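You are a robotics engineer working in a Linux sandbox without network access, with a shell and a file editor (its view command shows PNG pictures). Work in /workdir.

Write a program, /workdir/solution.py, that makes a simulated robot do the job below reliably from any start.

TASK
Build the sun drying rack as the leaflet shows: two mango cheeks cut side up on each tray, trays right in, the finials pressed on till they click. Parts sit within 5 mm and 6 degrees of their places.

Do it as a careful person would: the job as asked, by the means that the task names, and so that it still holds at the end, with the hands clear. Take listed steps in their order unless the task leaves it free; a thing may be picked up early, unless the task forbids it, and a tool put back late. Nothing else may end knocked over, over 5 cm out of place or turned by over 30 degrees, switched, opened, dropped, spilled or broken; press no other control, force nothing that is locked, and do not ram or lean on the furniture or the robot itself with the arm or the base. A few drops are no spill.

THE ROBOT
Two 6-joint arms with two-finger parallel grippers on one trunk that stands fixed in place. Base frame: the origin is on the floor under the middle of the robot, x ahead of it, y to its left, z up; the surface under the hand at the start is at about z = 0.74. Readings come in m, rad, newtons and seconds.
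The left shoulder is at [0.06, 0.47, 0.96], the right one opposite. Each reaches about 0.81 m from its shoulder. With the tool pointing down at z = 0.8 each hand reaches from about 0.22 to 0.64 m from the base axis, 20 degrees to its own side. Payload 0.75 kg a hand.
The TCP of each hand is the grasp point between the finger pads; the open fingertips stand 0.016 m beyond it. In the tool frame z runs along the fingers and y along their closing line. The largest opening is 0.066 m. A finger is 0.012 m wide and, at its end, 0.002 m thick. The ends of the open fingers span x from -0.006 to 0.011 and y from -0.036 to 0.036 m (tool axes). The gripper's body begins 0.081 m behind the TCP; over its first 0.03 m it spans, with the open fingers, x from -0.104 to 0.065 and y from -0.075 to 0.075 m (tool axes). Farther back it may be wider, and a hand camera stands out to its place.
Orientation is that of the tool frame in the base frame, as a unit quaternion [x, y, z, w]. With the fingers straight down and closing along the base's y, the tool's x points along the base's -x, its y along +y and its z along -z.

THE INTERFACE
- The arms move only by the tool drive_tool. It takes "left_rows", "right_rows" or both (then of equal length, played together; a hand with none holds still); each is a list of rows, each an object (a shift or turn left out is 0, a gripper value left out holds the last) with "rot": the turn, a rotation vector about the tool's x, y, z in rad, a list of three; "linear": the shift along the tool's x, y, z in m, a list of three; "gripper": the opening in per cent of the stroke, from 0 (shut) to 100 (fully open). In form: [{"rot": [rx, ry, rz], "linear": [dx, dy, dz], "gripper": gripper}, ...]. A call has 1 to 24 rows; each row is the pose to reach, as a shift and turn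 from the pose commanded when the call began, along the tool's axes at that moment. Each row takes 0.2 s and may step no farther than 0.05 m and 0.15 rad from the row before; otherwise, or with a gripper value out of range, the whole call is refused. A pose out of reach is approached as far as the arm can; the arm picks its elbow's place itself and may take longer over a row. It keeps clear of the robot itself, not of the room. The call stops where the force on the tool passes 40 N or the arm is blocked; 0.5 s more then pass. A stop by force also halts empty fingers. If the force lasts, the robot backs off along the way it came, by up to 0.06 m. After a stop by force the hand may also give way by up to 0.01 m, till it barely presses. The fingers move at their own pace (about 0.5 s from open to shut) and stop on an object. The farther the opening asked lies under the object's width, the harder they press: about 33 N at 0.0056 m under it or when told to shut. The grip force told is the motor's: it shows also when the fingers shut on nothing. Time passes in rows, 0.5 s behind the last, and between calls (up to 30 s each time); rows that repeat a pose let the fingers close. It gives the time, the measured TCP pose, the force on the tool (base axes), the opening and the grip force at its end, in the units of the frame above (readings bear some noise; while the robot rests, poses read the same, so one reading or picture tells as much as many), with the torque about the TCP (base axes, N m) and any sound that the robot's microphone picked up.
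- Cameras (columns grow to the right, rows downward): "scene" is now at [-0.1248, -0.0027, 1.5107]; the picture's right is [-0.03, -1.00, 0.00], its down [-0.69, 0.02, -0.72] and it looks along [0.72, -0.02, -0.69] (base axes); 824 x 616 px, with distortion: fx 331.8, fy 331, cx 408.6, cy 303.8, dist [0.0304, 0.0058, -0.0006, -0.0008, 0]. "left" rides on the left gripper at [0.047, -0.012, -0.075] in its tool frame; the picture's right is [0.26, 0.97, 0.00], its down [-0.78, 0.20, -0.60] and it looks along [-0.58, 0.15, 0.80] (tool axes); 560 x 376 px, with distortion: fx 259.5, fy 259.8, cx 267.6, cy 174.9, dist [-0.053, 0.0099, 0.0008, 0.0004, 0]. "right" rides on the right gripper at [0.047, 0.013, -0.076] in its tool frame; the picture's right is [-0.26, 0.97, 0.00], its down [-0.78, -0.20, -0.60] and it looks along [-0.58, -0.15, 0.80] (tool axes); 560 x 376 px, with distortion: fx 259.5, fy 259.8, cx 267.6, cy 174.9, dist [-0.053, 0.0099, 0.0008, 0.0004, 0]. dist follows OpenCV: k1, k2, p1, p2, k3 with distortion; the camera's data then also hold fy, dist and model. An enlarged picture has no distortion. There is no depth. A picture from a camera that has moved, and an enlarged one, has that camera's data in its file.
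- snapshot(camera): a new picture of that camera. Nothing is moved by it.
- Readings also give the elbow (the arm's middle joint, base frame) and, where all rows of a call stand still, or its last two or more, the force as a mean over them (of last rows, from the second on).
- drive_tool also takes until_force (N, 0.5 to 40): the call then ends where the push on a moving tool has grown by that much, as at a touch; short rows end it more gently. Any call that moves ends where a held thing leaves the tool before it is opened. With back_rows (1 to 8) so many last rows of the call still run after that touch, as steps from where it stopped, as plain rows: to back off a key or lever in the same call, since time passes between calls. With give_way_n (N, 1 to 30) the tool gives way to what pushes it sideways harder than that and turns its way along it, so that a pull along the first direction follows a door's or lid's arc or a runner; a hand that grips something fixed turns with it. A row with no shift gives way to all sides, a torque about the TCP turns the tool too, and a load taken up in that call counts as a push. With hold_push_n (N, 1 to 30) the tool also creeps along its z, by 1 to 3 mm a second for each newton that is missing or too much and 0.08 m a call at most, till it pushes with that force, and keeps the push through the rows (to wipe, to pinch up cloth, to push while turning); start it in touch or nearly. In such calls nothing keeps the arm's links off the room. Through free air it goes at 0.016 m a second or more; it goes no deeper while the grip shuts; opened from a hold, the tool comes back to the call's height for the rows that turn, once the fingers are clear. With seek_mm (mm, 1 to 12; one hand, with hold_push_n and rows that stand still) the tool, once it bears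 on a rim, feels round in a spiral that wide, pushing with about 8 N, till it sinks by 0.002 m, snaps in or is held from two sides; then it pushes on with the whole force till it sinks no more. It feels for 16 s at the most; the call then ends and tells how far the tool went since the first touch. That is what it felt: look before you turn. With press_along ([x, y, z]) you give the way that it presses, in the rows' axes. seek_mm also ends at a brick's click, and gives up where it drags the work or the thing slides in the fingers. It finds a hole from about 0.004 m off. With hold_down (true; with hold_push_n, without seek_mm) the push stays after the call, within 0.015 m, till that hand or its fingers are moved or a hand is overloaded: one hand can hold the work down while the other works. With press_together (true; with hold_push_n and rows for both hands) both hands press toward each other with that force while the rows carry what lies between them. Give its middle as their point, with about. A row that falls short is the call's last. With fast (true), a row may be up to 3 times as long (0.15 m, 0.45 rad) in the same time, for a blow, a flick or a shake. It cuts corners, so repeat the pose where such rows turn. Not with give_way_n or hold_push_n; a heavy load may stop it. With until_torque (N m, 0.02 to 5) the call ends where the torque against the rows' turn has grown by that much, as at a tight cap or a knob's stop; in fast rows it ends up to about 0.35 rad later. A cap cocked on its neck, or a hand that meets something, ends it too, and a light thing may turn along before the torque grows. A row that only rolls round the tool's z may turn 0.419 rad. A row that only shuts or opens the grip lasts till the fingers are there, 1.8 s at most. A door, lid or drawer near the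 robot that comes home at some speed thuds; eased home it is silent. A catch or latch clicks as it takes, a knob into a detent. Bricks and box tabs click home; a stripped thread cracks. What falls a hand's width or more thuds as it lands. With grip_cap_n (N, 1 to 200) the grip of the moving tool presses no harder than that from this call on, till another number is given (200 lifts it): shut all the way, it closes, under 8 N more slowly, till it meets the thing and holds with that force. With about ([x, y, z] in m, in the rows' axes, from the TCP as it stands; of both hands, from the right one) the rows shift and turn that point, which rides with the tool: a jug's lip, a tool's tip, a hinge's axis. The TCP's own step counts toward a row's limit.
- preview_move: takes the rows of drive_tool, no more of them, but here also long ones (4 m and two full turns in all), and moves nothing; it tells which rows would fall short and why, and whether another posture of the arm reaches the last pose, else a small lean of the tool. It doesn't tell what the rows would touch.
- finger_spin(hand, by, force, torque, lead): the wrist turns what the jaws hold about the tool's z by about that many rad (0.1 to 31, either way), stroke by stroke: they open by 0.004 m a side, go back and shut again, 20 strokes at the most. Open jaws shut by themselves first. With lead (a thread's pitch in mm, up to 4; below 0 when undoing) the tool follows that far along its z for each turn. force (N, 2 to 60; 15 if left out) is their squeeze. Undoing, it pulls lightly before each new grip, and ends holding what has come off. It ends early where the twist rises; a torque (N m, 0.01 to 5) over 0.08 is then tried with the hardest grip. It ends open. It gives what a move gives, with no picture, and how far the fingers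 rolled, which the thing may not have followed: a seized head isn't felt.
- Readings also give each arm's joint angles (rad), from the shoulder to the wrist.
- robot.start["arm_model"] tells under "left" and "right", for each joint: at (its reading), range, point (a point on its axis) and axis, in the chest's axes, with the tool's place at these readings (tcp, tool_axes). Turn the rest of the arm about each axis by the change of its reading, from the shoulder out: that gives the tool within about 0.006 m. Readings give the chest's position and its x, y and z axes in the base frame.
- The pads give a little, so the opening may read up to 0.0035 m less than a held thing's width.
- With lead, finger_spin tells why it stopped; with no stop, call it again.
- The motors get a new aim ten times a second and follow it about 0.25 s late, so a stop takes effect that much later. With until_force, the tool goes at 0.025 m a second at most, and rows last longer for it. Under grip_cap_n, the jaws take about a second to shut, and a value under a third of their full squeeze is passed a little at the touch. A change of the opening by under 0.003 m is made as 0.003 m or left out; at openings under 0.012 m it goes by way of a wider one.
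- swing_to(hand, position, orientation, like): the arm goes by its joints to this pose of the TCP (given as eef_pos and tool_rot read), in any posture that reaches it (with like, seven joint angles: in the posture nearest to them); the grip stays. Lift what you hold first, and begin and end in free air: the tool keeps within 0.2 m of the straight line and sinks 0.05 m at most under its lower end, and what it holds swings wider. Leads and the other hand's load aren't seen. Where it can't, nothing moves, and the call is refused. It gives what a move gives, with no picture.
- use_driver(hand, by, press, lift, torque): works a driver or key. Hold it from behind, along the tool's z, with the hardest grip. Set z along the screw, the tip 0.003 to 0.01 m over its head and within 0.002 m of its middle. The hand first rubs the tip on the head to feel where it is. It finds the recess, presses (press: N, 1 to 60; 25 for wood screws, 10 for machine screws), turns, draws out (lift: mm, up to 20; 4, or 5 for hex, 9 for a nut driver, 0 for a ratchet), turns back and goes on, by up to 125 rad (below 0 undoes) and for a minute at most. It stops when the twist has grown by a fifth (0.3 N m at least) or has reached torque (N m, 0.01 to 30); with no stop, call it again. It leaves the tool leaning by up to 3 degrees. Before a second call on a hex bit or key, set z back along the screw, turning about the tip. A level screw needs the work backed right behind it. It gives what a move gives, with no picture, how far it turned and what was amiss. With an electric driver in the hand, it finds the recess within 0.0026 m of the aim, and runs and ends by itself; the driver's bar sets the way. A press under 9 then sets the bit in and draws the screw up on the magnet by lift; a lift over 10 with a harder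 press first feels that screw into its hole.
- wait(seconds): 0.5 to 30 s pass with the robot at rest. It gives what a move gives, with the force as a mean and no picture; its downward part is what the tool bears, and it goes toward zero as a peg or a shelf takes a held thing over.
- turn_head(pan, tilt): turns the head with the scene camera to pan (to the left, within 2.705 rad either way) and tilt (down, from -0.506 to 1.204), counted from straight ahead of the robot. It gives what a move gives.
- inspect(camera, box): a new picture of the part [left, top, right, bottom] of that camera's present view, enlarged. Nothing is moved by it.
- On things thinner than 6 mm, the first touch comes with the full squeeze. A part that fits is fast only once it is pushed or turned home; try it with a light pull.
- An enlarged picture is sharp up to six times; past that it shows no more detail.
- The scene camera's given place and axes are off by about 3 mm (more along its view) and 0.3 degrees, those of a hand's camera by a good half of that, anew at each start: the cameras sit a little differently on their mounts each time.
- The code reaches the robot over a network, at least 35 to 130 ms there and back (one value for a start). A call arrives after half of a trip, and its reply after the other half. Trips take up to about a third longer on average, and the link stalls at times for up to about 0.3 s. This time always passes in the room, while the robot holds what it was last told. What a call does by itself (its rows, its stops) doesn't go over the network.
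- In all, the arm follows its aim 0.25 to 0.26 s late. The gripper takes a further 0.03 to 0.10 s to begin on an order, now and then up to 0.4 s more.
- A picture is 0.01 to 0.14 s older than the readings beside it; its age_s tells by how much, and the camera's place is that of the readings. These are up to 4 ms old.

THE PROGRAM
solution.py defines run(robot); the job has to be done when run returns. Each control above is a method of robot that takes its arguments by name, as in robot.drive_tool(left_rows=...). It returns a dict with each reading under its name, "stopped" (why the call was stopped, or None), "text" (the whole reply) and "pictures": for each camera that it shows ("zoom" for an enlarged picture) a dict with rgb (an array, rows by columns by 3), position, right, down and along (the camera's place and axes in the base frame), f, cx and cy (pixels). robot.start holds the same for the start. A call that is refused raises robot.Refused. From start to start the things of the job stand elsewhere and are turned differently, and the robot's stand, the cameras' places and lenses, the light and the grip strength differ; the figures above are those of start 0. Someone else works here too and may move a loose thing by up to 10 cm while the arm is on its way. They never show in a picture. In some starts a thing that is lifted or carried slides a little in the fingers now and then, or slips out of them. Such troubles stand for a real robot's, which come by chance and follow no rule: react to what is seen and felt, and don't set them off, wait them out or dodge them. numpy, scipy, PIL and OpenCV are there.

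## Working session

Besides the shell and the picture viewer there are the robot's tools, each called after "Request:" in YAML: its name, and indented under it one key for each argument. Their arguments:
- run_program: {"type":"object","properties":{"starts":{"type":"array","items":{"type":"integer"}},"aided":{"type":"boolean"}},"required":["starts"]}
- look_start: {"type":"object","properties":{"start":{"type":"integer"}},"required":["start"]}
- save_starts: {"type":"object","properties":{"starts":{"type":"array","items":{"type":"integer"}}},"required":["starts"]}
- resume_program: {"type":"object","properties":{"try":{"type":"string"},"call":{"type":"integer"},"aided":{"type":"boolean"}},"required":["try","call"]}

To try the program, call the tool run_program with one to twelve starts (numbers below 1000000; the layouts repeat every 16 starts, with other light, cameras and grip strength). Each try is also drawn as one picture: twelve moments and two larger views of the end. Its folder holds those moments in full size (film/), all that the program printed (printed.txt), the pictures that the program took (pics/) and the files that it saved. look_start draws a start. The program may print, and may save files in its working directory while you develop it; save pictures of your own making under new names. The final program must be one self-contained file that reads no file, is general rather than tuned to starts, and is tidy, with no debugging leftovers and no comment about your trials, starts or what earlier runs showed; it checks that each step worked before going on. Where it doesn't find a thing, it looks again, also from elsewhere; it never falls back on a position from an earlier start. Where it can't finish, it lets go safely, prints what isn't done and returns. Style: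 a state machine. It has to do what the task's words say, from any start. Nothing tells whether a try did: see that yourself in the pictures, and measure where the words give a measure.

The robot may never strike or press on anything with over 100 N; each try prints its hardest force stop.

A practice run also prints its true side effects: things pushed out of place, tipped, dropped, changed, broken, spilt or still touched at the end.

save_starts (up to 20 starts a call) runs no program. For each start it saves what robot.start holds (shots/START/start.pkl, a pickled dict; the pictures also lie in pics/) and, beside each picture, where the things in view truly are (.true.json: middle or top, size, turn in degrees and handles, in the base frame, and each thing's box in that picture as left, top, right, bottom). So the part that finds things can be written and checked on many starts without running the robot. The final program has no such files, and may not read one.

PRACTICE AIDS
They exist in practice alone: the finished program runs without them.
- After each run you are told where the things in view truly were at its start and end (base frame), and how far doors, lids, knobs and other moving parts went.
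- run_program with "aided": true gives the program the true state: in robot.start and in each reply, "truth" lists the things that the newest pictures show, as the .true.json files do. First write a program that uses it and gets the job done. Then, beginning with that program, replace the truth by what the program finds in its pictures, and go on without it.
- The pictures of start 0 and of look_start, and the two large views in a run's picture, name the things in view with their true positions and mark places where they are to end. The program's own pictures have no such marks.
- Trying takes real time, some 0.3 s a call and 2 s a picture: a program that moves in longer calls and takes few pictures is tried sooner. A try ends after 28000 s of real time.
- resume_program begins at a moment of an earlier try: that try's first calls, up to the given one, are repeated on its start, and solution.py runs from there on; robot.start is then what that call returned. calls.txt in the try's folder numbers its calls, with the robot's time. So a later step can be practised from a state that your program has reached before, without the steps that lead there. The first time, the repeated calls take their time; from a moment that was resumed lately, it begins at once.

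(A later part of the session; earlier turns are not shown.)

Request:
run_program:
  starts: [140,141,142,143,144,145,146,147,148,149,150,154]
  aided: true

```text
start 140: the program ran to its end; ended at 1661 s after 1190 calls; force stops 0; side effects: none; picture: runs/043_start140/film.png
truly, at the start (base frame, m): ladder side middle [0.575, -0.157, 0.842], turned -90.0 degrees; ladder side middle [0.575, -0.222, 0.842], turned -90.0 degrees; cane tray middle [0.573, 0.168, 0.757], turned -90.0 degrees; mango cheek middle [0.419, -0.067, 0.759], turned -78.0 degrees; mango cheek middle [0.438, -0.16, 0.759], turned -63.0 degrees; cane tray middle [0.573, 0.333, 0.757], turned -90.0 degrees; mango cheek middle [0.372, -0.287, 0.759], turned 5.0 degrees; mango cheek middle [0.447, -0.287, 0.759], turned 0.0 degrees; cane tray middle [0.411, 0.333, 0.757], turned -90.0 degrees; mango cheek middle [0.372, -0.392, 0.759], turned 10.0 degrees; mango cheek middle [0.447, -0.392, 0.759], turned 5.0 degrees; net roof middle [0.575, -0.359, 0.763], turned -90.0 degrees; red finial middle [0.375, 0.208, 0.758], turned -90.0 degrees; red finial middle [0.455, 0.237, 0.758], turned -58.0 degrees; red finial middle [0.381, 0.083, 0.758], turned 162.0 degrees; red finial middle [0.462, 0.123, 0.758], turned 39.0 degrees
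truly, at the end (base frame, m): ladder side middle [0.571, 0.043, 0.85], turned -90.0 degrees; ladder side middle [0.57, -0.076, 0.85], turned 90.0 degrees; cane tray middle [0.553, -0.016, 0.795], turned -90.0 degrees; mango cheek middle [0.57, -0.043, 0.801], turned -89.0 degrees; cane tray middle [0.553, -0.017, 0.887], turned -90.0 degrees; mango cheek middle [0.569, 0.01, 0.847], turned 90.0 degrees; mango cheek middle [0.571, -0.042, 0.847], turned 91.0 degrees; cane tray middle [0.553, -0.016, 0.841], turned -90.0 degrees; mango cheek middle [0.57, 0.01, 0.893], turned 89.0 degrees; mango cheek middle [0.572, -0.043, 0.893], turned 91.0 degrees; net roof middle [0.57, -0.017, 0.937], turned -90.0 degrees; red finial middle [0.617, 0.047, 0.942], turned -68.0 degrees; red finial middle [0.524, -0.081, 0.942], turned -132.0 degrees; red finial middle [0.616, -0.081, 0.942], turned 172.0 degrees; red finial middle [0.525, 0.047, 0.942], turned 31.0 degrees
The rack is built.

start 141: the program ran to its end; ended at 1179 s after 722 calls; force stops 0; side effects: rack tray2 on the floor; picture: runs/043_start141/film.png
truly, at the start (base frame, m): ladder side middle [0.525, -0.207, 0.842], turned -90.0 degrees; ladder side middle [0.525, -0.272, 0.842], turned -90.0 degrees; cane tray middle [0.523, 0.118, 0.757], turned -90.0 degrees; mango cheek middle [0.328, -0.162, 0.759], turned -173.0 degrees; mango cheek middle [0.414, -0.187, 0.759], turned -178.0 degrees; cane tray middle [0.56, 0.281, 0.757], turned 16.0 degrees; mango cheek middle [0.322, -0.337, 0.759], turned 5.0 degrees; mango cheek middle [0.397, -0.337, 0.759], turned 0.0 degrees; cane tray middle [0.361, 0.283, 0.757], turned -90.0 degrees; mango cheek middle [0.322, -0.442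, 0.759], turned 10.0 degrees; mango cheek middle [0.409, -0.442, 0.759], turned -162.0 degrees; net roof middle [0.584, -0.391, 0.763], turned 104.0 degrees; red finial middle [0.331, 0.174, 0.758], turned 176.0 degrees; red finial middle [0.371, 0.144, 0.758], turned 149.0 degrees; red finial middle [0.311, 0.071, 0.758], turned 97.0 degrees; red finial middle [0.418, -0.002, 0.758], turned -43.0 degrees
truly, at the end (base frame, m): ladder side middle [0.491, -0.023, 0.85], turned -77.0 degrees; ladder side middle [0.52, -0.141, 0.851], turned 104.0 degrees; cane tray middle [0.423, -0.097, 0.781], turned -82.0 degrees; mango cheek middle [0.333, -0.185, 0.759], turned -121.0 degrees; mango cheek middle [0.371, -0.241, 0.759], turned -163.0 degrees; cane tray middle [0.56, 0.281, 0.757], turned 16.0 degrees; mango cheek middle [0.321, -0.371, 0.759], turned -88.0 degrees; mango cheek middle [0.397, -0.337, 0.759], turned 0.0 degrees; mango cheek middle [0.322, -0.442, 0.759], turned 10.0 degrees; mango cheek middle [0.409, -0.442, 0.759], turned -162.0 degrees; net roof middle [0.584, -0.391, 0.763], turned 104.0 degrees; red finial middle [0.331, 0.174, 0.758], turned 176.0 degrees; red finial middle [0.306, 0.145, 0.758], turned 148.0 degrees; red finial middle [0.311, 0.071, 0.758], turned 97.0 degrees; red finial middle [0.422, 0.021, 0.758], turned -60.0 degrees; rack work board middle [0.44, -0.067, 0.752], turned -90.0 degrees
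Not done: a ladder, a ladder, tray 1 with its cheeks, tray 2 with its cheeks, tray 3 with its cheeks, the roof, a finial, a finial, a finial, a finial

start 142: the program ran to its end; ended at 1122 s after 762 calls; force stops 0; side effects: none; picture: runs/043_start142/film.png
truly, at the start (base frame, m): ladder side middle [0.525, -0.207, 0.842], turned -90.0 degrees; ladder side middle [0.525, -0.272, 0.842], turned -90.0 degrees; cane tray middle [0.523, 0.118, 0.757], turned -90.0 degrees; mango cheek middle [0.306, -0.203, 0.759], turned 60.0 degrees; mango cheek middle [0.401, -0.113, 0.759], turned -20.0 degrees; cane tray middle [0.523, 0.283, 0.757], turned -90.0 degrees; mango cheek middle [0.322, -0.337, 0.759], turned 5.0 degrees; mango cheek middle [0.397, -0.337, 0.759], turned 0.0 degrees; cane tray middle [0.331, 0.273, 0.757], turned -11.0 degrees; mango cheek middle [0.322, -0.442, 0.759], turned 10.0 degrees; mango cheek middle [0.397, -0.442, 0.759], turned 5.0 degrees; net roof middle [0.564, -0.396, 0.763], turned 20.0 degrees; red finial middle [0.321, 0.143, 0.758], turned 145.0 degrees; red finial middle [0.373, 0.165, 0.758], turned -153.0 degrees; red finial middle [0.342, 0.023, 0.758], turned 46.0 degrees; red finial middle [0.367, 0.104, 0.758], turned 140.0 degrees
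truly, at the end (base frame, m): ladder side middle [0.521, -0.007, 0.85], turned -90.0 degrees; ladder side middle [0.521, -0.127, 0.85], turned 90.0 degrees; cane tray middle [0.504, -0.067, 0.795], turned -90.0 degrees; cane tray middle [0.504, -0.066, 0.887], turned -90.0 degrees; mango cheek middle [0.519, -0.041, 0.847], turned 90.0 degrees; mango cheek middle [0.52, -0.094, 0.847], turned 91.0 degrees; cane tray middle [0.503, -0.066, 0.841], turned -90.0 degrees; mango cheek middle [0.522, -0.038, 0.893], turned 90.0 degrees; mango cheek middle [0.519, -0.094, 0.893], turned 91.0 degrees; net roof middle [0.521, -0.067, 0.937], turned 90.0 degrees; red finial middle [0.475, -0.003, 0.942], turned 141.0 degrees; red finial middle [0.567, -0.003, 0.942], turned -129.0 degrees; red finial middle [0.567, -0.131, 0.942], turned 41.0 degrees; red finial middle [0.475, -0.131, 0.942], turned 140.0 degrees; rack work board middle [0.44, -0.067, 0.752], turned -90.0 degrees; rack plinth middle [0.52, -0.067, 0.76], turned -90.0 degrees
The rack is built.

start 143: the program ran to its end; ended at 1313 s after 884 calls; force stops 0; side effects: none; picture: runs/043_start143/film.png
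truly, at the start (base frame, m): ladder side middle [0.525, -0.207, 0.842], turned -90.0 degrees; ladder side middle [0.525, -0.272, 0.842], turned -90.0 degrees; cane tray middle [0.523, 0.118, 0.757], turned -90.0 degrees; mango cheek middle [0.322, -0.232, 0.759], turned 0.0 degrees; mango cheek middle [0.387, -0.131, 0.759], turned -66.0 degrees; cane tray middle [0.523, 0.283, 0.757], turned -90.0 degrees; mango cheek middle [0.322, -0.337, 0.759], turned 5.0 degrees; mango cheek middle [0.397, -0.337, 0.759], turned 0.0 degrees; cane tray middle [0.361, 0.283, 0.757], turned -90.0 degrees; mango cheek middle [0.322, -0.442, 0.759], turned 10.0 degrees; mango cheek middle [0.397, -0.442, 0.759], turned 5.0 degrees; net roof middle [0.574, -0.408, 0.763], turned -118.0 degrees; red finial middle [0.299, 0.177, 0.758], turned 114.0 degrees; red finial middle [0.385, 0.158, 0.758], turned -90.0 degrees; red finial middle [0.326, 0.048, 0.758], turned 179.0 degrees; red finial middle [0.404, 0.062, 0.758], turned -29.0 degrees
truly, at the end (base frame, m): ladder side middle [0.52, -0.007, 0.85], turned -90.0 degrees; ladder side middle [0.521, -0.127, 0.85], turned 90.0 degrees; cane tray middle [0.503, -0.067, 0.795], turned -90.0 degrees; mango cheek middle [0.522, -0.094, 0.801], turned -91.0 degrees; cane tray middle [0.503, -0.066, 0.887], turned -90.0 degrees; mango cheek middle [0.522, -0.095, 0.847], turned 91.0 degrees; cane tray middle [0.503, -0.067, 0.841], turned -90.0 degrees; mango cheek middle [0.519, -0.038, 0.893], turned 90.0 degrees; mango cheek middle [0.521, -0.094, 0.893], turned 91.0 degrees; net roof middle [0.52, -0.067, 0.937], turned -90.0 degrees; red finial middle [0.566, -0.002, 0.942], turned 77.0 degrees; red finial middle [0.474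, -0.002, 0.942], turned -91.0 degrees; red finial middle [0.567, -0.132, 0.942], turned 178.0 degrees; red finial middle [0.475, -0.132, 0.942], turned -30.0 degrees; rack work board middle [0.44, -0.067, 0.752], turned -90.0 degrees; rack plinth middle [0.52, -0.067, 0.76], turned -90.0 degrees
The rack is built.

start 144: the program ran to its end; ended at 1545 s after 1018 calls; force stops 0; side effects: none; picture: runs/043_start144/film.png
truly, at the start (base frame, m): ladder side middle [0.575, -0.157, 0.842], turned -90.0 degrees; ladder side middle [0.575, -0.222, 0.842], turned -90.0 degrees; cane tray middle [0.573, 0.168, 0.757], turned -90.0 degrees; mango cheek middle [0.372, -0.182, 0.759], turned 0.0 degrees; mango cheek middle [0.421, -0.086, 0.759], turned 69.0 degrees; cane tray middle [0.573, 0.333, 0.757], turned -90.0 degrees; mango cheek middle [0.351, -0.283, 0.759], turned -42.0 degrees; mango cheek middle [0.456, -0.256, 0.759], turned -53.0 degrees; cane tray middle [0.411, 0.333, 0.757], turned -90.0 degrees; mango cheek middle [0.383, -0.388, 0.759], turned 6.0 degrees; mango cheek middle [0.477, -0.393, 0.759], turned 175.0 degrees; net roof middle [0.593, -0.348, 0.763], turned 97.0 degrees; red finial middle [0.375, 0.208, 0.758], turned -90.0 degrees; red finial middle [0.422, 0.209, 0.758], turned -168.0 degrees; red finial middle [0.356, 0.054, 0.758], turned -101.0 degrees; red finial middle [0.457, 0.035, 0.758], turned -112.0 degrees
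truly, at the end (base frame, m): ladder side middle [0.571, 0.043, 0.85], turned -90.0 degrees; ladder side middle [0.571, -0.077, 0.851], turned 90.0 degrees; cane tray middle [0.553, -0.017, 0.795], turned -89.0 degrees; cane tray middle [0.553, -0.016, 0.887], turned -90.0 degrees; mango cheek middle [0.571, -0.044, 0.847], turned 90.0 degrees; cane tray middle [0.554, -0.016, 0.841], turned -90.0 degrees; mango cheek middle [0.57, -0.044, 0.893], turned 91.0 degrees; mango cheek middle [0.568, 0.01, 0.893], turned 90.0 degrees; net roof middle [0.571, -0.017, 0.937], turned 90.0 degrees; red finial middle [0.525, 0.048, 0.942], turned -91.0 degrees; red finial middle [0.617, 0.048, 0.942], turned 169.0 degrees; red finial middle [0.525, -0.081, 0.942], turned -90.0 degrees; red finial middle [0.617, -0.081, 0.942], turned -138.0 degrees
The rack is built.

start 145: the program ran to its end; ended at 1131 s after 761 calls; force stops 0; side effects: none; picture: runs/043_start145/film.png
truly, at the start (base frame, m): ladder side middle [0.525, -0.157, 0.842], turned -90.0 degrees; ladder side middle [0.525, -0.222, 0.842], turned -90.0 degrees; cane tray middle [0.522, 0.168, 0.757], turned -90.0 degrees; mango cheek middle [0.322, -0.182, 0.759], turned 0.0 degrees; mango cheek middle [0.398, -0.073, 0.759], turned -43.0 degrees; cane tray middle [0.522, 0.333, 0.757], turned -90.0 degrees; mango cheek middle [0.322, -0.287, 0.759], turned 5.0 degrees; mango cheek middle [0.397, -0.287, 0.759], turned 0.0 degrees; cane tray middle [0.36, 0.333, 0.757], turned -90.0 degrees; mango cheek middle [0.322, -0.392, 0.759], turned 10.0 degrees; mango cheek middle [0.397, -0.392, 0.759], turned 5.0 degrees; net roof middle [0.559, -0.328, 0.763], turned 9.0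 degrees; red finial middle [0.325, 0.208, 0.758], turned -90.0 degrees; red finial middle [0.385, 0.208, 0.758], turned -90.0 degrees; red finial middle [0.31, 0.17, 0.758], turned 127.0 degrees; red finial middle [0.367, 0.076, 0.758], turned -106.0 degrees
truly, at the end (base frame, m): ladder side middle [0.521, 0.043, 0.85], turned -90.0 degrees; ladder side middle [0.521, -0.077, 0.85], turned 90.0 degrees; cane tray middle [0.502, -0.016, 0.795], turned -90.0 degrees; mango cheek middle [0.519, -0.044, 0.801], turned 90.0 degrees; cane tray middle [0.502, -0.016, 0.887], turned -90.0 degrees; mango cheek middle [0.522, -0.043, 0.847], turned 91.0 degrees; cane tray middle [0.504, -0.016, 0.841], turned -90.0 degrees; mango cheek middle [0.52, 0.011, 0.893], turned 90.0 degrees; mango cheek middle [0.52, -0.044, 0.893], turned 90.0 degrees; net roof middle [0.521, -0.016, 0.937], turned -90.0 degrees; red finial middle [0.567, 0.048, 0.942], turned -85.0 degrees; red finial middle [0.475, 0.048, 0.942], turned -98.0 degrees; red finial middle [0.475, -0.081, 0.942], turned 123.0 degrees; red finial middle [0.567, -0.081, 0.942], turned -110.0 degrees; rack work board middle [0.44, -0.017, 0.752], turned -90.0 degrees
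The rack is built.

start 146: the program ran to its end; ended at 1281 s after 879 calls; force stops 0; side effects: none; picture: runs/043_start146/film.png
truly, at the start (base frame, m): ladder side middle [0.575, -0.157, 0.842], turned -90.0 degrees; ladder side middle [0.575, -0.222, 0.842], turned -90.0 degrees; cane tray middle [0.573, 0.168, 0.757], turned -90.0 degrees; mango cheek middle [0.359, -0.188, 0.759], turned 50.0 degrees; mango cheek middle [0.435, -0.098, 0.759], turned 93.0 degrees; cane tray middle [0.573, 0.333, 0.757], turned -90.0 degrees; mango cheek middle [0.372, -0.287, 0.759], turned 5.0 degrees; mango cheek middle [0.453, -0.25, 0.759], turned 167.0 degrees; cane tray middle [0.411, 0.333, 0.757], turned -90.0 degrees; mango cheek middle [0.372, -0.392, 0.759], turned 10.0 degrees; mango cheek middle [0.447, -0.392, 0.759], turned 5.0 degrees; net roof middle [0.609, -0.338, 0.763], turned -155.0 degrees; red finial middle [0.347, 0.187, 0.758], turned 128.0 degrees; red finial middle [0.435, 0.208, 0.758], turned -90.0 degrees; red finial middle [0.39, 0.088, 0.758], turned 93.0 degrees; red finial middle [0.414, 0.148, 0.758], turned -120.0 degrees
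truly, at the end (base frame, m): ladder side middle [0.571, 0.043, 0.85], turned -90.0 degrees; ladder side middle [0.571, -0.077, 0.85], turned 90.0 degrees; cane tray middle [0.553, -0.016, 0.795], turned -90.0 degrees; mango cheek middle [0.57, -0.045, 0.801], turned 90.0 degrees; cane tray middle [0.553, -0.016, 0.887], turned -90.0 degrees; mango cheek middle [0.569, 0.009, 0.847], turned 89.0 degrees; mango cheek middle [0.571, -0.043, 0.847], turned -89.0 degrees; cane tray middle [0.554, -0.016, 0.841], turned -90.0 degrees; mango cheek middle [0.569, 0.012, 0.893], turned 91.0 degrees; mango cheek middle [0.57, -0.044, 0.893], turned 91.0 degrees; net roof middle [0.57, -0.017, 0.937], turned -90.0 degrees; red finial middle [0.525, 0.048, 0.942], turned 117.0 degrees; red finial middle [0.617, 0.048, 0.942], turned -89.0 degrees; red finial middle [0.617, -0.082, 0.942], turned 95.0 degrees; red finial middle [0.525, -0.082, 0.942], turned -118.0 degrees
The rack is built.

start 147: the program ran to its end; ended at 478 s after 233 calls; force stops 0; side effects: none; picture: runs/043_start147/film.png
truly, at the start (base frame, m): ladder side middle [0.525, -0.207, 0.842], turned -90.0 degrees; ladder side middle [0.525, -0.272, 0.842], turned -90.0 degrees; cane tray middle [0.523, 0.118, 0.757], turned -90.0 degrees; mango cheek middle [0.313, -0.145, 0.759], turned 142.0 degrees; mango cheek middle [0.397, -0.232, 0.759], turned -5.0 degrees; cane tray middle [0.523, 0.283, 0.757], turned -90.0 degrees; mango cheek middle [0.322, -0.337, 0.759], turned 5.0 degrees; mango cheek middle [0.402, -0.368, 0.759], turned 39.0 degrees; cane tray middle [0.361, 0.283, 0.757], turned -90.0 degrees; mango cheek middle [0.322, -0.442, 0.759], turned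 10.0 degrees; mango cheek middle [0.404, -0.466, 0.759], turned -9.0 degrees; net roof middle [0.525, -0.409, 0.763], turned -90.0 degrees; red finial middle [0.294, 0.138, 0.758], turned -64.0 degrees; red finial middle [0.385, 0.158, 0.758], turned -90.0 degrees; red finial middle [0.366, -0.006, 0.758], turned -99.0 degrees; red finial middle [0.409, 0.041, 0.758], turned 80.0 degrees
truly, at the end (base frame, m): ladder side middle [0.52, -0.007, 0.85], turned -90.0 degrees; ladder side middle [0.608, -0.224, 0.799], turned -4.0 degrees; cane tray middle [0.523, 0.118, 0.757], turned -90.0 degrees; mango cheek middle [0.313, -0.145, 0.759], turned 142.0 degrees; mango cheek middle [0.397, -0.232, 0.759], turned -5.0 degrees; cane tray middle [0.523, 0.283, 0.757], turned -90.0 degrees; mango cheek middle [0.322, -0.337, 0.759], turned 5.0 degrees; mango cheek middle [0.402, -0.368, 0.759], turned 39.0 degrees; cane tray middle [0.361, 0.283, 0.757], turned -90.0 degrees; mango cheek middle [0.322, -0.442, 0.759], turned 10.0 degrees; mango cheek middle [0.404, -0.466, 0.759], turned -9.0 degrees; net roof middle [0.525, -0.409, 0.763], turned -90.0 degrees; red finial middle [0.294, 0.138, 0.758], turned -64.0 degrees; red finial middle [0.385, 0.158, 0.758], turned -90.0 degrees; red finial middle [0.366, -0.006, 0.758], turned -99.0 degrees; red finial middle [0.409, 0.041, 0.758], turned 80.0 degrees
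Not done: a ladder, tray 1 with its cheeks, tray 2 with its cheeks, tray 3 with its cheeks, the roof, a finial, a finial, a finial, a finial

start 148: the program ran to its end; ended at 462 s after 237 calls; force stops 0; side effects: none; picture: runs/043_start148/film.png
truly, at the start (base frame, m): ladder side middle [0.525, -0.207, 0.842], turned -90.0 degrees; ladder side middle [0.525, -0.272, 0.842], turned -90.0 degrees; cane tray middle [0.523, 0.118, 0.757], turned -90.0 degrees; mango cheek middle [0.322, -0.232, 0.759], turned 0.0 degrees; mango cheek middle [0.401, -0.158, 0.759], turned 0.0 degrees; cane tray middle [0.523, 0.283, 0.757], turned -90.0 degrees; mango cheek middle [0.322, -0.337, 0.759], turned 5.0 degrees; mango cheek middle [0.397, -0.337, 0.759], turned 0.0 degrees; cane tray middle [0.361, 0.283, 0.757], turned -90.0 degrees; mango cheek middle [0.315, -0.453, 0.759], turned 100.0 degrees; mango cheek middle [0.418, -0.438, 0.759], turned 178.0 degrees; net roof middle [0.558, -0.388, 0.763], turned 99.0 degrees; red finial middle [0.309, 0.133, 0.758], turned 162.0 degrees; red finial middle [0.407, 0.184, 0.758], turned 17.0 degrees; red finial middle [0.369, 0.03, 0.758], turned 144.0 degrees; red finial middle [0.385, 0.098, 0.758], turned -90.0 degrees
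truly, at the end (base frame, m): ladder side middle [0.52, -0.007, 0.85], turned -90.0 degrees; ladder side middle [0.628, -0.264, 0.765], turned 180.0 degrees; cane tray middle [0.523, 0.118, 0.757], turned -90.0 degrees; mango cheek middle [0.322, -0.232, 0.759], turned 0.0 degrees; mango cheek middle [0.401, -0.158, 0.759], turned 0.0 degrees; cane tray middle [0.523, 0.283, 0.757], turned -90.0 degrees; mango cheek middle [0.322, -0.337, 0.759], turned 5.0 degrees; mango cheek middle [0.397, -0.337, 0.759], turned 0.0 degrees; cane tray middle [0.361, 0.283, 0.757], turned -90.0 degrees; mango cheek middle [0.315, -0.453, 0.759], turned 100.0 degrees; mango cheek middle [0.418, -0.438, 0.759], turned 178.0 degrees; net roof middle [0.558, -0.388, 0.763], turned 99.0 degrees; red finial middle [0.309, 0.133, 0.758], turned 162.0 degrees; red finial middle [0.407, 0.184, 0.758], turned 17.0 degrees; red finial middle [0.369, 0.03, 0.758], turned 144.0 degrees; red finial middle [0.385, 0.098, 0.758], turned -90.0 degrees
Not done: a ladder, tray 1 with its cheeks, tray 2 with its cheeks, tray 3 with its cheeks, the roof, a finial, a finial, a finial, a finial

start 149: the program ran to its end; ended at 1790 s after 1109 calls; force stops 0; side effects: none; picture: runs/043_start149/film.png
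truly, at the start (base frame, m): ladder side middle [0.625, -0.207, 0.842], turned -90.0 degrees; ladder side middle [0.625, -0.272, 0.842], turned -90.0 degrees; cane tray middle [0.623, 0.118, 0.757], turned -90.0 degrees; mango cheek middle [0.391, -0.181, 0.759], turned 55.0 degrees; mango cheek middle [0.497, -0.232, 0.759], turned -5.0 degrees; cane tray middle [0.623, 0.283, 0.757], turned -90.0 degrees; mango cheek middle [0.422, -0.337, 0.759], turned 5.0 degrees; mango cheek middle [0.497, -0.337, 0.759], turned 0.0 degrees; cane tray middle [0.461, 0.283, 0.757], turned -90.0 degrees; mango cheek middle [0.411, -0.435, 0.759], turned -25.0 degrees; mango cheek middle [0.497, -0.442, 0.759], turned 5.0 degrees; net roof middle [0.662, -0.411, 0.763], turned -157.0 degrees; red finial middle [0.411, 0.166, 0.758], turned -117.0 degrees; red finial middle [0.485, 0.158, 0.758], turned -90.0 degrees; red finial middle [0.447, -0.009, 0.758], turned -87.0 degrees; red finial middle [0.514, 0.065, 0.758], turned -87.0 degrees
truly, at the end (base frame, m): ladder side middle [0.62, -0.007, 0.85], turned -90.0 degrees; ladder side middle [0.621, -0.126, 0.851], turned 90.0 degrees; cane tray middle [0.603, -0.067, 0.795], turned -90.0 degrees; mango cheek middle [0.62, -0.095, 0.801], turned 91.0 degrees; cane tray middle [0.603, -0.066, 0.887], turned -90.0 degrees; mango cheek middle [0.621, -0.093, 0.847], turned 91.0 degrees; cane tray middle [0.604, -0.066, 0.841], turned -90.0 degrees; mango cheek middle [0.619, -0.095, 0.893], turned -89.0 degrees; mango cheek middle [0.619, -0.042, 0.893], turned 90.0 degrees; net roof middle [0.621, -0.066, 0.937], turned -90.0 degrees; red finial middle [0.574, -0.002, 0.942], turned -143.0 degrees; red finial middle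 [0.666, -0.002, 0.942], turned -61.0 degrees; red finial middle [0.667, -0.131, 0.942], turned -89.0 degrees; red finial middle [0.575, -0.13, 0.942], turned -84.0 degrees; rack work board middle [0.54, -0.067, 0.752], turned -90.0 degrees
The rack is built.

start 150: the program ran to its end; ended at 1435 s after 933 calls; force stops 0; side effects: none; picture: runs/043_start150/film.png
truly, at the start (base frame, m): ladder side middle [0.575, -0.157, 0.842], turned -90.0 degrees; ladder side middle [0.575, -0.222, 0.842], turned -90.0 degrees; cane tray middle [0.573, 0.168, 0.757], turned -90.0 degrees; mango cheek middle [0.373, -0.15, 0.759], turned 90.0 degrees; mango cheek middle [0.447, -0.182, 0.759], turned -5.0 degrees; cane tray middle [0.573, 0.333, 0.757], turned -90.0 degrees; mango cheek middle [0.359, -0.321, 0.759], turned -95.0 degrees; mango cheek middle [0.447, -0.287, 0.759], turned 0.0 degrees; cane tray middle [0.398, 0.327, 0.757], turned -16.0 degrees; mango cheek middle [0.366, -0.405, 0.759], turned 119.0 degrees; mango cheek middle [0.447, -0.392, 0.759], turned 5.0 degrees; net roof middle [0.603, -0.34, 0.763], turned -149.0 degrees; red finial middle [0.349, 0.215, 0.758], turned -46.0 degrees; red finial middle [0.422, 0.205, 0.758], turned 5.0 degrees; red finial middle [0.363, 0.086, 0.758], turned -24.0 degrees; red finial middle [0.427, 0.035, 0.758], turned -40.0 degrees
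truly, at the end (base frame, m): ladder side middle [0.571, 0.043, 0.85], turned -90.0 degrees; ladder side middle [0.571, -0.077, 0.85], turned 90.0 degrees; cane tray middle [0.554, -0.016, 0.795], turned -90.0 degrees; mango cheek middle [0.571, -0.043, 0.801], turned 90.0 degrees; cane tray middle [0.554, -0.016, 0.887], turned -90.0 degrees; mango cheek middle [0.569, 0.011, 0.847], turned -90.0 degrees; mango cheek middle [0.57, -0.042, 0.847], turned 90.0 degrees; cane tray middle [0.554, -0.016, 0.841], turned -90.0 degrees; mango cheek middle [0.571, 0.012, 0.893], turned 91.0 degrees; mango cheek middle [0.572, -0.044, 0.893], turned 88.0 degrees; net roof middle [0.571, -0.017, 0.937], turned -90.0 degrees; red finial middle [0.617, 0.048, 0.942], turned -28.0 degrees; red finial middle [0.525, 0.048, 0.942], turned -4.0 degrees; red finial middle [0.525, -0.082, 0.942], turned -27.0 degrees; red finial middle [0.617, -0.082, 0.942], turned -34.0 degrees
The rack is built.

start 154: the program ran to its end; ended at 1221 s after 870 calls; force stops 0; side effects: none; picture: runs/043_start154/film.png
truly, at the start (base frame, m): ladder side middle [0.575, -0.207, 0.842], turned -90.0 degrees; ladder side middle [0.575, -0.272, 0.842], turned -90.0 degrees; cane tray middle [0.572, 0.118, 0.757], turned -90.0 degrees; mango cheek middle [0.386, -0.132, 0.759], turned -37.0 degrees; mango cheek middle [0.452, -0.24, 0.759], turned 129.0 degrees; cane tray middle [0.572, 0.283, 0.757], turned -90.0 degrees; mango cheek middle [0.372, -0.337, 0.759], turned 5.0 degrees; mango cheek middle [0.447, -0.337, 0.759], turned 0.0 degrees; cane tray middle [0.41, 0.283, 0.757], turned -90.0 degrees; mango cheek middle [0.372, -0.442, 0.759], turned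 10.0 degrees; mango cheek middle [0.447, -0.442, 0.759], turned 5.0 degrees; net roof middle [0.585, -0.417, 0.763], turned 44.0 degrees; red finial middle [0.391, 0.154, 0.758], turned 37.0 degrees; red finial middle [0.433, 0.181, 0.758], turned 96.0 degrees; red finial middle [0.375, 0.098, 0.758], turned -90.0 degrees; red finial middle [0.407, 0.039, 0.758], turned -84.0 degrees
truly, at the end (base frame, m): ladder side middle [0.571, -0.007, 0.85], turned -90.0 degrees; ladder side middle [0.571, -0.127, 0.85], turned 90.0 degrees; cane tray middle [0.553, -0.066, 0.795], turned -90.0 degrees; mango cheek middle [0.571, -0.093, 0.801], turned -90.0 degrees; cane tray middle [0.554, -0.066, 0.887], turned -90.0 degrees; mango cheek middle [0.569, -0.037, 0.847], turned 90.0 degrees; mango cheek middle [0.569, -0.093, 0.847], turned 91.0 degrees; cane tray middle [0.553, -0.066, 0.841], turned -90.0 degrees; mango cheek middle [0.57, -0.041, 0.893], turned 91.0 degrees; mango cheek middle [0.571, -0.094, 0.893], turned 90.0 degrees; net roof middle [0.571, -0.066, 0.937], turned 90.0 degrees; red finial middle [0.525, -0.002, 0.942], turned 33.0 degrees; red finial middle [0.617, -0.002, 0.942], turned 107.0 degrees; red finial middle [0.525, -0.131, 0.942], turned -91.0 degrees; red finial middle [0.617, -0.131, 0.942], turned -79.0 degrees; rack work board middle [0.49, -0.067, 0.752], turned -90.0 degrees
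The rack is built.
```

```bash
cd /workdir && ls && cat sumup.sh
```

```text
__pycache__
cal2.pkl
coll.py
dv.py
e1.py
e2.py
e3.py
e4.py
e5.py
ed.py
fake.py
final.py
geo.py
kin.py
mk.sh
mk9.sh
mlib.py
o1.txt
o2.txt
parts0.py
pics
runs
shots
solution.py
src
src_031
src_032
src_033
src_041
start0
sumup.sh
t1.py
t10.py
t11.py
t12.py
t13.py
t14.py
t15.py
t16.pkl
t16.py
t17.py
t18.py
t19.py
t2.py
t20.py
t21.py
t22.py
t23.py
t24.py
t25.py
t26.py
t27.py
t28.py
t29.py
t3.py
t30.py
t31.py
t32.py
t33.py
t34.py
t35.py
t36.py
t37.py
t38.py
t39.py
t3b.py
t4.py
t40.py
t41.py
t42.py
t43.py
t44.py
t45.py
t5.py
t6.py
t7.py
t8.py
t9.py
tile.py
views2.pkl
vis.py
#!/bin/bash
# sumup.sh 043 : troubles per start
for d in runs/$1_start*; do echo -n "${d#*start}: "; grep -E "TROUBLE|INJECT" $d/log.txt | grep -v "(injected)" | cut -c1-70 | awk '{ if ($1=="INJECT") s="I" $2 " " $3 $4; else {$1=""; s=$0}; if (s!=l) printf "%s;", s; l=s }' | cut -c1-600; echo " => $(tail -1 $d/printed.txt | cut -c1-30)"; done
```

```bash
cd /workdir && ls -d */ | head -50; wc -l src/*; cat final.py; cat mk.sh
```

```text
__pycache__/
pics/
runs/
shots/
src/
src_031/
src_032/
src_033/
src_041/
start0/
   152 src/a_geom.py
   172 src/b_parts.py
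   312 src/c_vision.py
   266 src/d_arm.py
   493 src/e_world.py
   361 src/f_skills.py
   310 src/g_build.py
   167 src/h_job.py
    21 src/x1.py
    32 src/x10.py
    32 src/x11.py
    38 src/x12.py
    20 src/x2.py
    27 src/x3.py
    18 src/x4.py
     9 src/x5.py
    27 src/x6.py
    21 src/x7.py
    49 src/x8.py
     5 src/x9.py
    15 src/x9b.py
    53 src/z_dev.py
  2600 total
"builds the tidy single file"
import glob,re,ast,collections,py_compile
s=''.join(open(f).read().rstrip('\n')+'\n\n\n' for f in sorted(glob.glob('/workdir/src/[a-h]_*.py')))
s='\n'.join(l for l in s.split('\n') if not re.match(r'\s*(log|checkpoint)\(',l))
for a,b in (('part, before = arm.held, arm.held.T\n','part = arm.held\n'),('        count, share = self.locate([self.picture(self.other(arm), points)','        _, share = self.locate([self.picture(self.other(arm), points)')):
    assert s.count(a)==1,a; s=s.replace(a,b)
s+='def run(robot):\n    Job(robot).run()\n'
s=re.sub(r'\n{4,}','\n\n\n',s)
open('/workdir/solution.py','w').write(s); py_compile.compile('/workdir/solution.py',doraise=True)
t=ast.parse(s); loads=collections.Counter([n.id for n in ast.walk(t) if isinstance(n,ast.Name) and isinstance(n.ctx,ast.Load)]+[n.attr for n in ast.walk(t) if isinstance(n,ast.Attribute) and isinstance(n.ctx,ast.Load)])
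for n in ast.walk(t):
    if isinstance(n,(ast.FunctionDef,ast.ClassDef)) and not loads[n.name] and not n.name.startswith('__'): print('unused',n.name)
    if isinstance(n,ast.alias) and not loads[n.asname or n.name]: print('unused import',n.name)
    if isinstance(n,ast.Attribute) and isinstance(n.ctx,ast.Store) and not loads[n.attr]: print('unused attr',n.attr)
    if isinstance(n,ast.FunctionDef):
        names=[m for m in ast.walk(n) if isinstance(m,ast.Name)]
        u=({m.id for m in names if isinstance(m.ctx,ast.Store)}|{a.arg for a in n.args.args})-{m.id for m in names if isinstance(m.ctx,ast.Load)}-{'_','self'}
        if u: print('unused in',n.name,u)
for n in t.body:
    if isinstance(n,ast.Assign):
        for m in ast.walk(n):
            if isinstance(m,ast.Name) and isinstance(m.ctx,ast.Store) and not loads[m.id]: print('unused global',m.id)
import builtins
stores={n.id for n in ast.walk(t) if isinstance(n,ast.Name) and isinstance(n.ctx,ast.Store)}|{n.name for n in ast.walk(t) if isinstance(n,(ast.FunctionDef,ast.ClassDef,ast.ExceptHandler))}|{n.arg for n in ast.walk(t) if isinstance(n,ast.arg)}|{n.asname or n.name for n in ast.walk(t) if isinstance(n,ast.alias)}
print('undefined',{n.id for n in ast.walk(t) if isinstance(n,ast.Name)}-stores-set(dir(builtins)))
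print(s.count('\n'),'lines, widest',max(map(len,s.split('\n'))))
#!/bin/bash
# mk.sh x.py [checkpoint.pkl]
cd /workdir/src; cat [a-h]_*.py z_dev.py > ../solution.py
if [ -n "$2" ]; then (cd ..; python3 -c "
import sys,zlib,base64,re
f='$2'; print('RESUME =',repr((base64.b64encode(zlib.compress(open(f,'rb').read(),9)).decode(),int(re.search(r'ck_(\d+)',f)[1]))))" >> solution.py); fi
cat "$1" >> ../solution.py; python3 -m py_compile ../solution.py
```

```bash
cd /workdir && python3 final.py && ./sumup.sh 043
```

```text
unused in search {'score'}
undefined set()
2215 lines, widest 132
140: I235 cheek1;I291 tray3;I750 finial1;I773 finial1; 800 the finial is not seen in the fingers; 931 the finial does not go into its place; 1045 the finial does not go into its place; 1061 the finial is not where it was;
 => The rack is built.
141: I268 tray1; 324 the tray is not where it was; 371 the tray is not where it was; 427 the cheek is not where it was; 490 a cheek was not found; 551 a cheek was not found; 621 the tray is not where it was; 703 no clear way for the right arm; 704 there is no place to set the tray down;I705 tray1; 710 the ladder is not where it was; 721 a ladder is no longer in the rack;
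 => Not done: a ladder, a ladder, 
142: I243 tray3;
 => The rack is built.
143: I105 ladder1;I193 tray1;I303 cheek1;I411 tray1;
 => The rack is built.
144: I256 tray1;I316 tray3;I374 cheek1;I482 tray1;I770 roof1; 900 the finial is not where it was;
 => The rack is built.
145: I659 finial1;
 => The rack is built.
146:  60 the ladder slipped out of the fingers; 279 the tray slipped out of the fingers;I297 tray3;I385 tray1;I563 tray1;I586 tray1;I814 finial1;
 => The rack is built.
147: I89 ladder1; 112 no way to bring a ladder to its place; 132 no way to bring a ladder to its place; 152 no way to bring a ladder to its place; 172 no way to bring a ladder to its place; 192 no way to bring a ladder to its place; 212 no way to bring a ladder to its place; 232 no way to bring a ladder to its place;
 => Not done: a ladder, tray 1 wit
148: I93 ladder1; 116 no way to bring a ladder to its place; 136 no way to bring a ladder to its place; 156 no way to bring a ladder to its place; 176 no way to bring a ladder to its place; 196 no way to bring a ladder to its place; 216 no way to bring a ladder to its place; 236 no way to bring a ladder to its place;
 => Not done: a ladder, tray 1 wit
149: I88 ladder1;I204 finial1;I403 tray1;I528 cheek1;I632 tray1;I788 roof1;I809 roof1;I830 roof1;I921 finial1;
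 => The rack is built.
150: I59 ladder1;I161 finial1;I257 cheek1;I463 tray1; 582 the tray slipped out of the fingers; 615 the tray slipped out of the fingers;I771 finial1;
 => The rack is built.
154:  296 the cheek is not where it was;
 => The rack is built.
```

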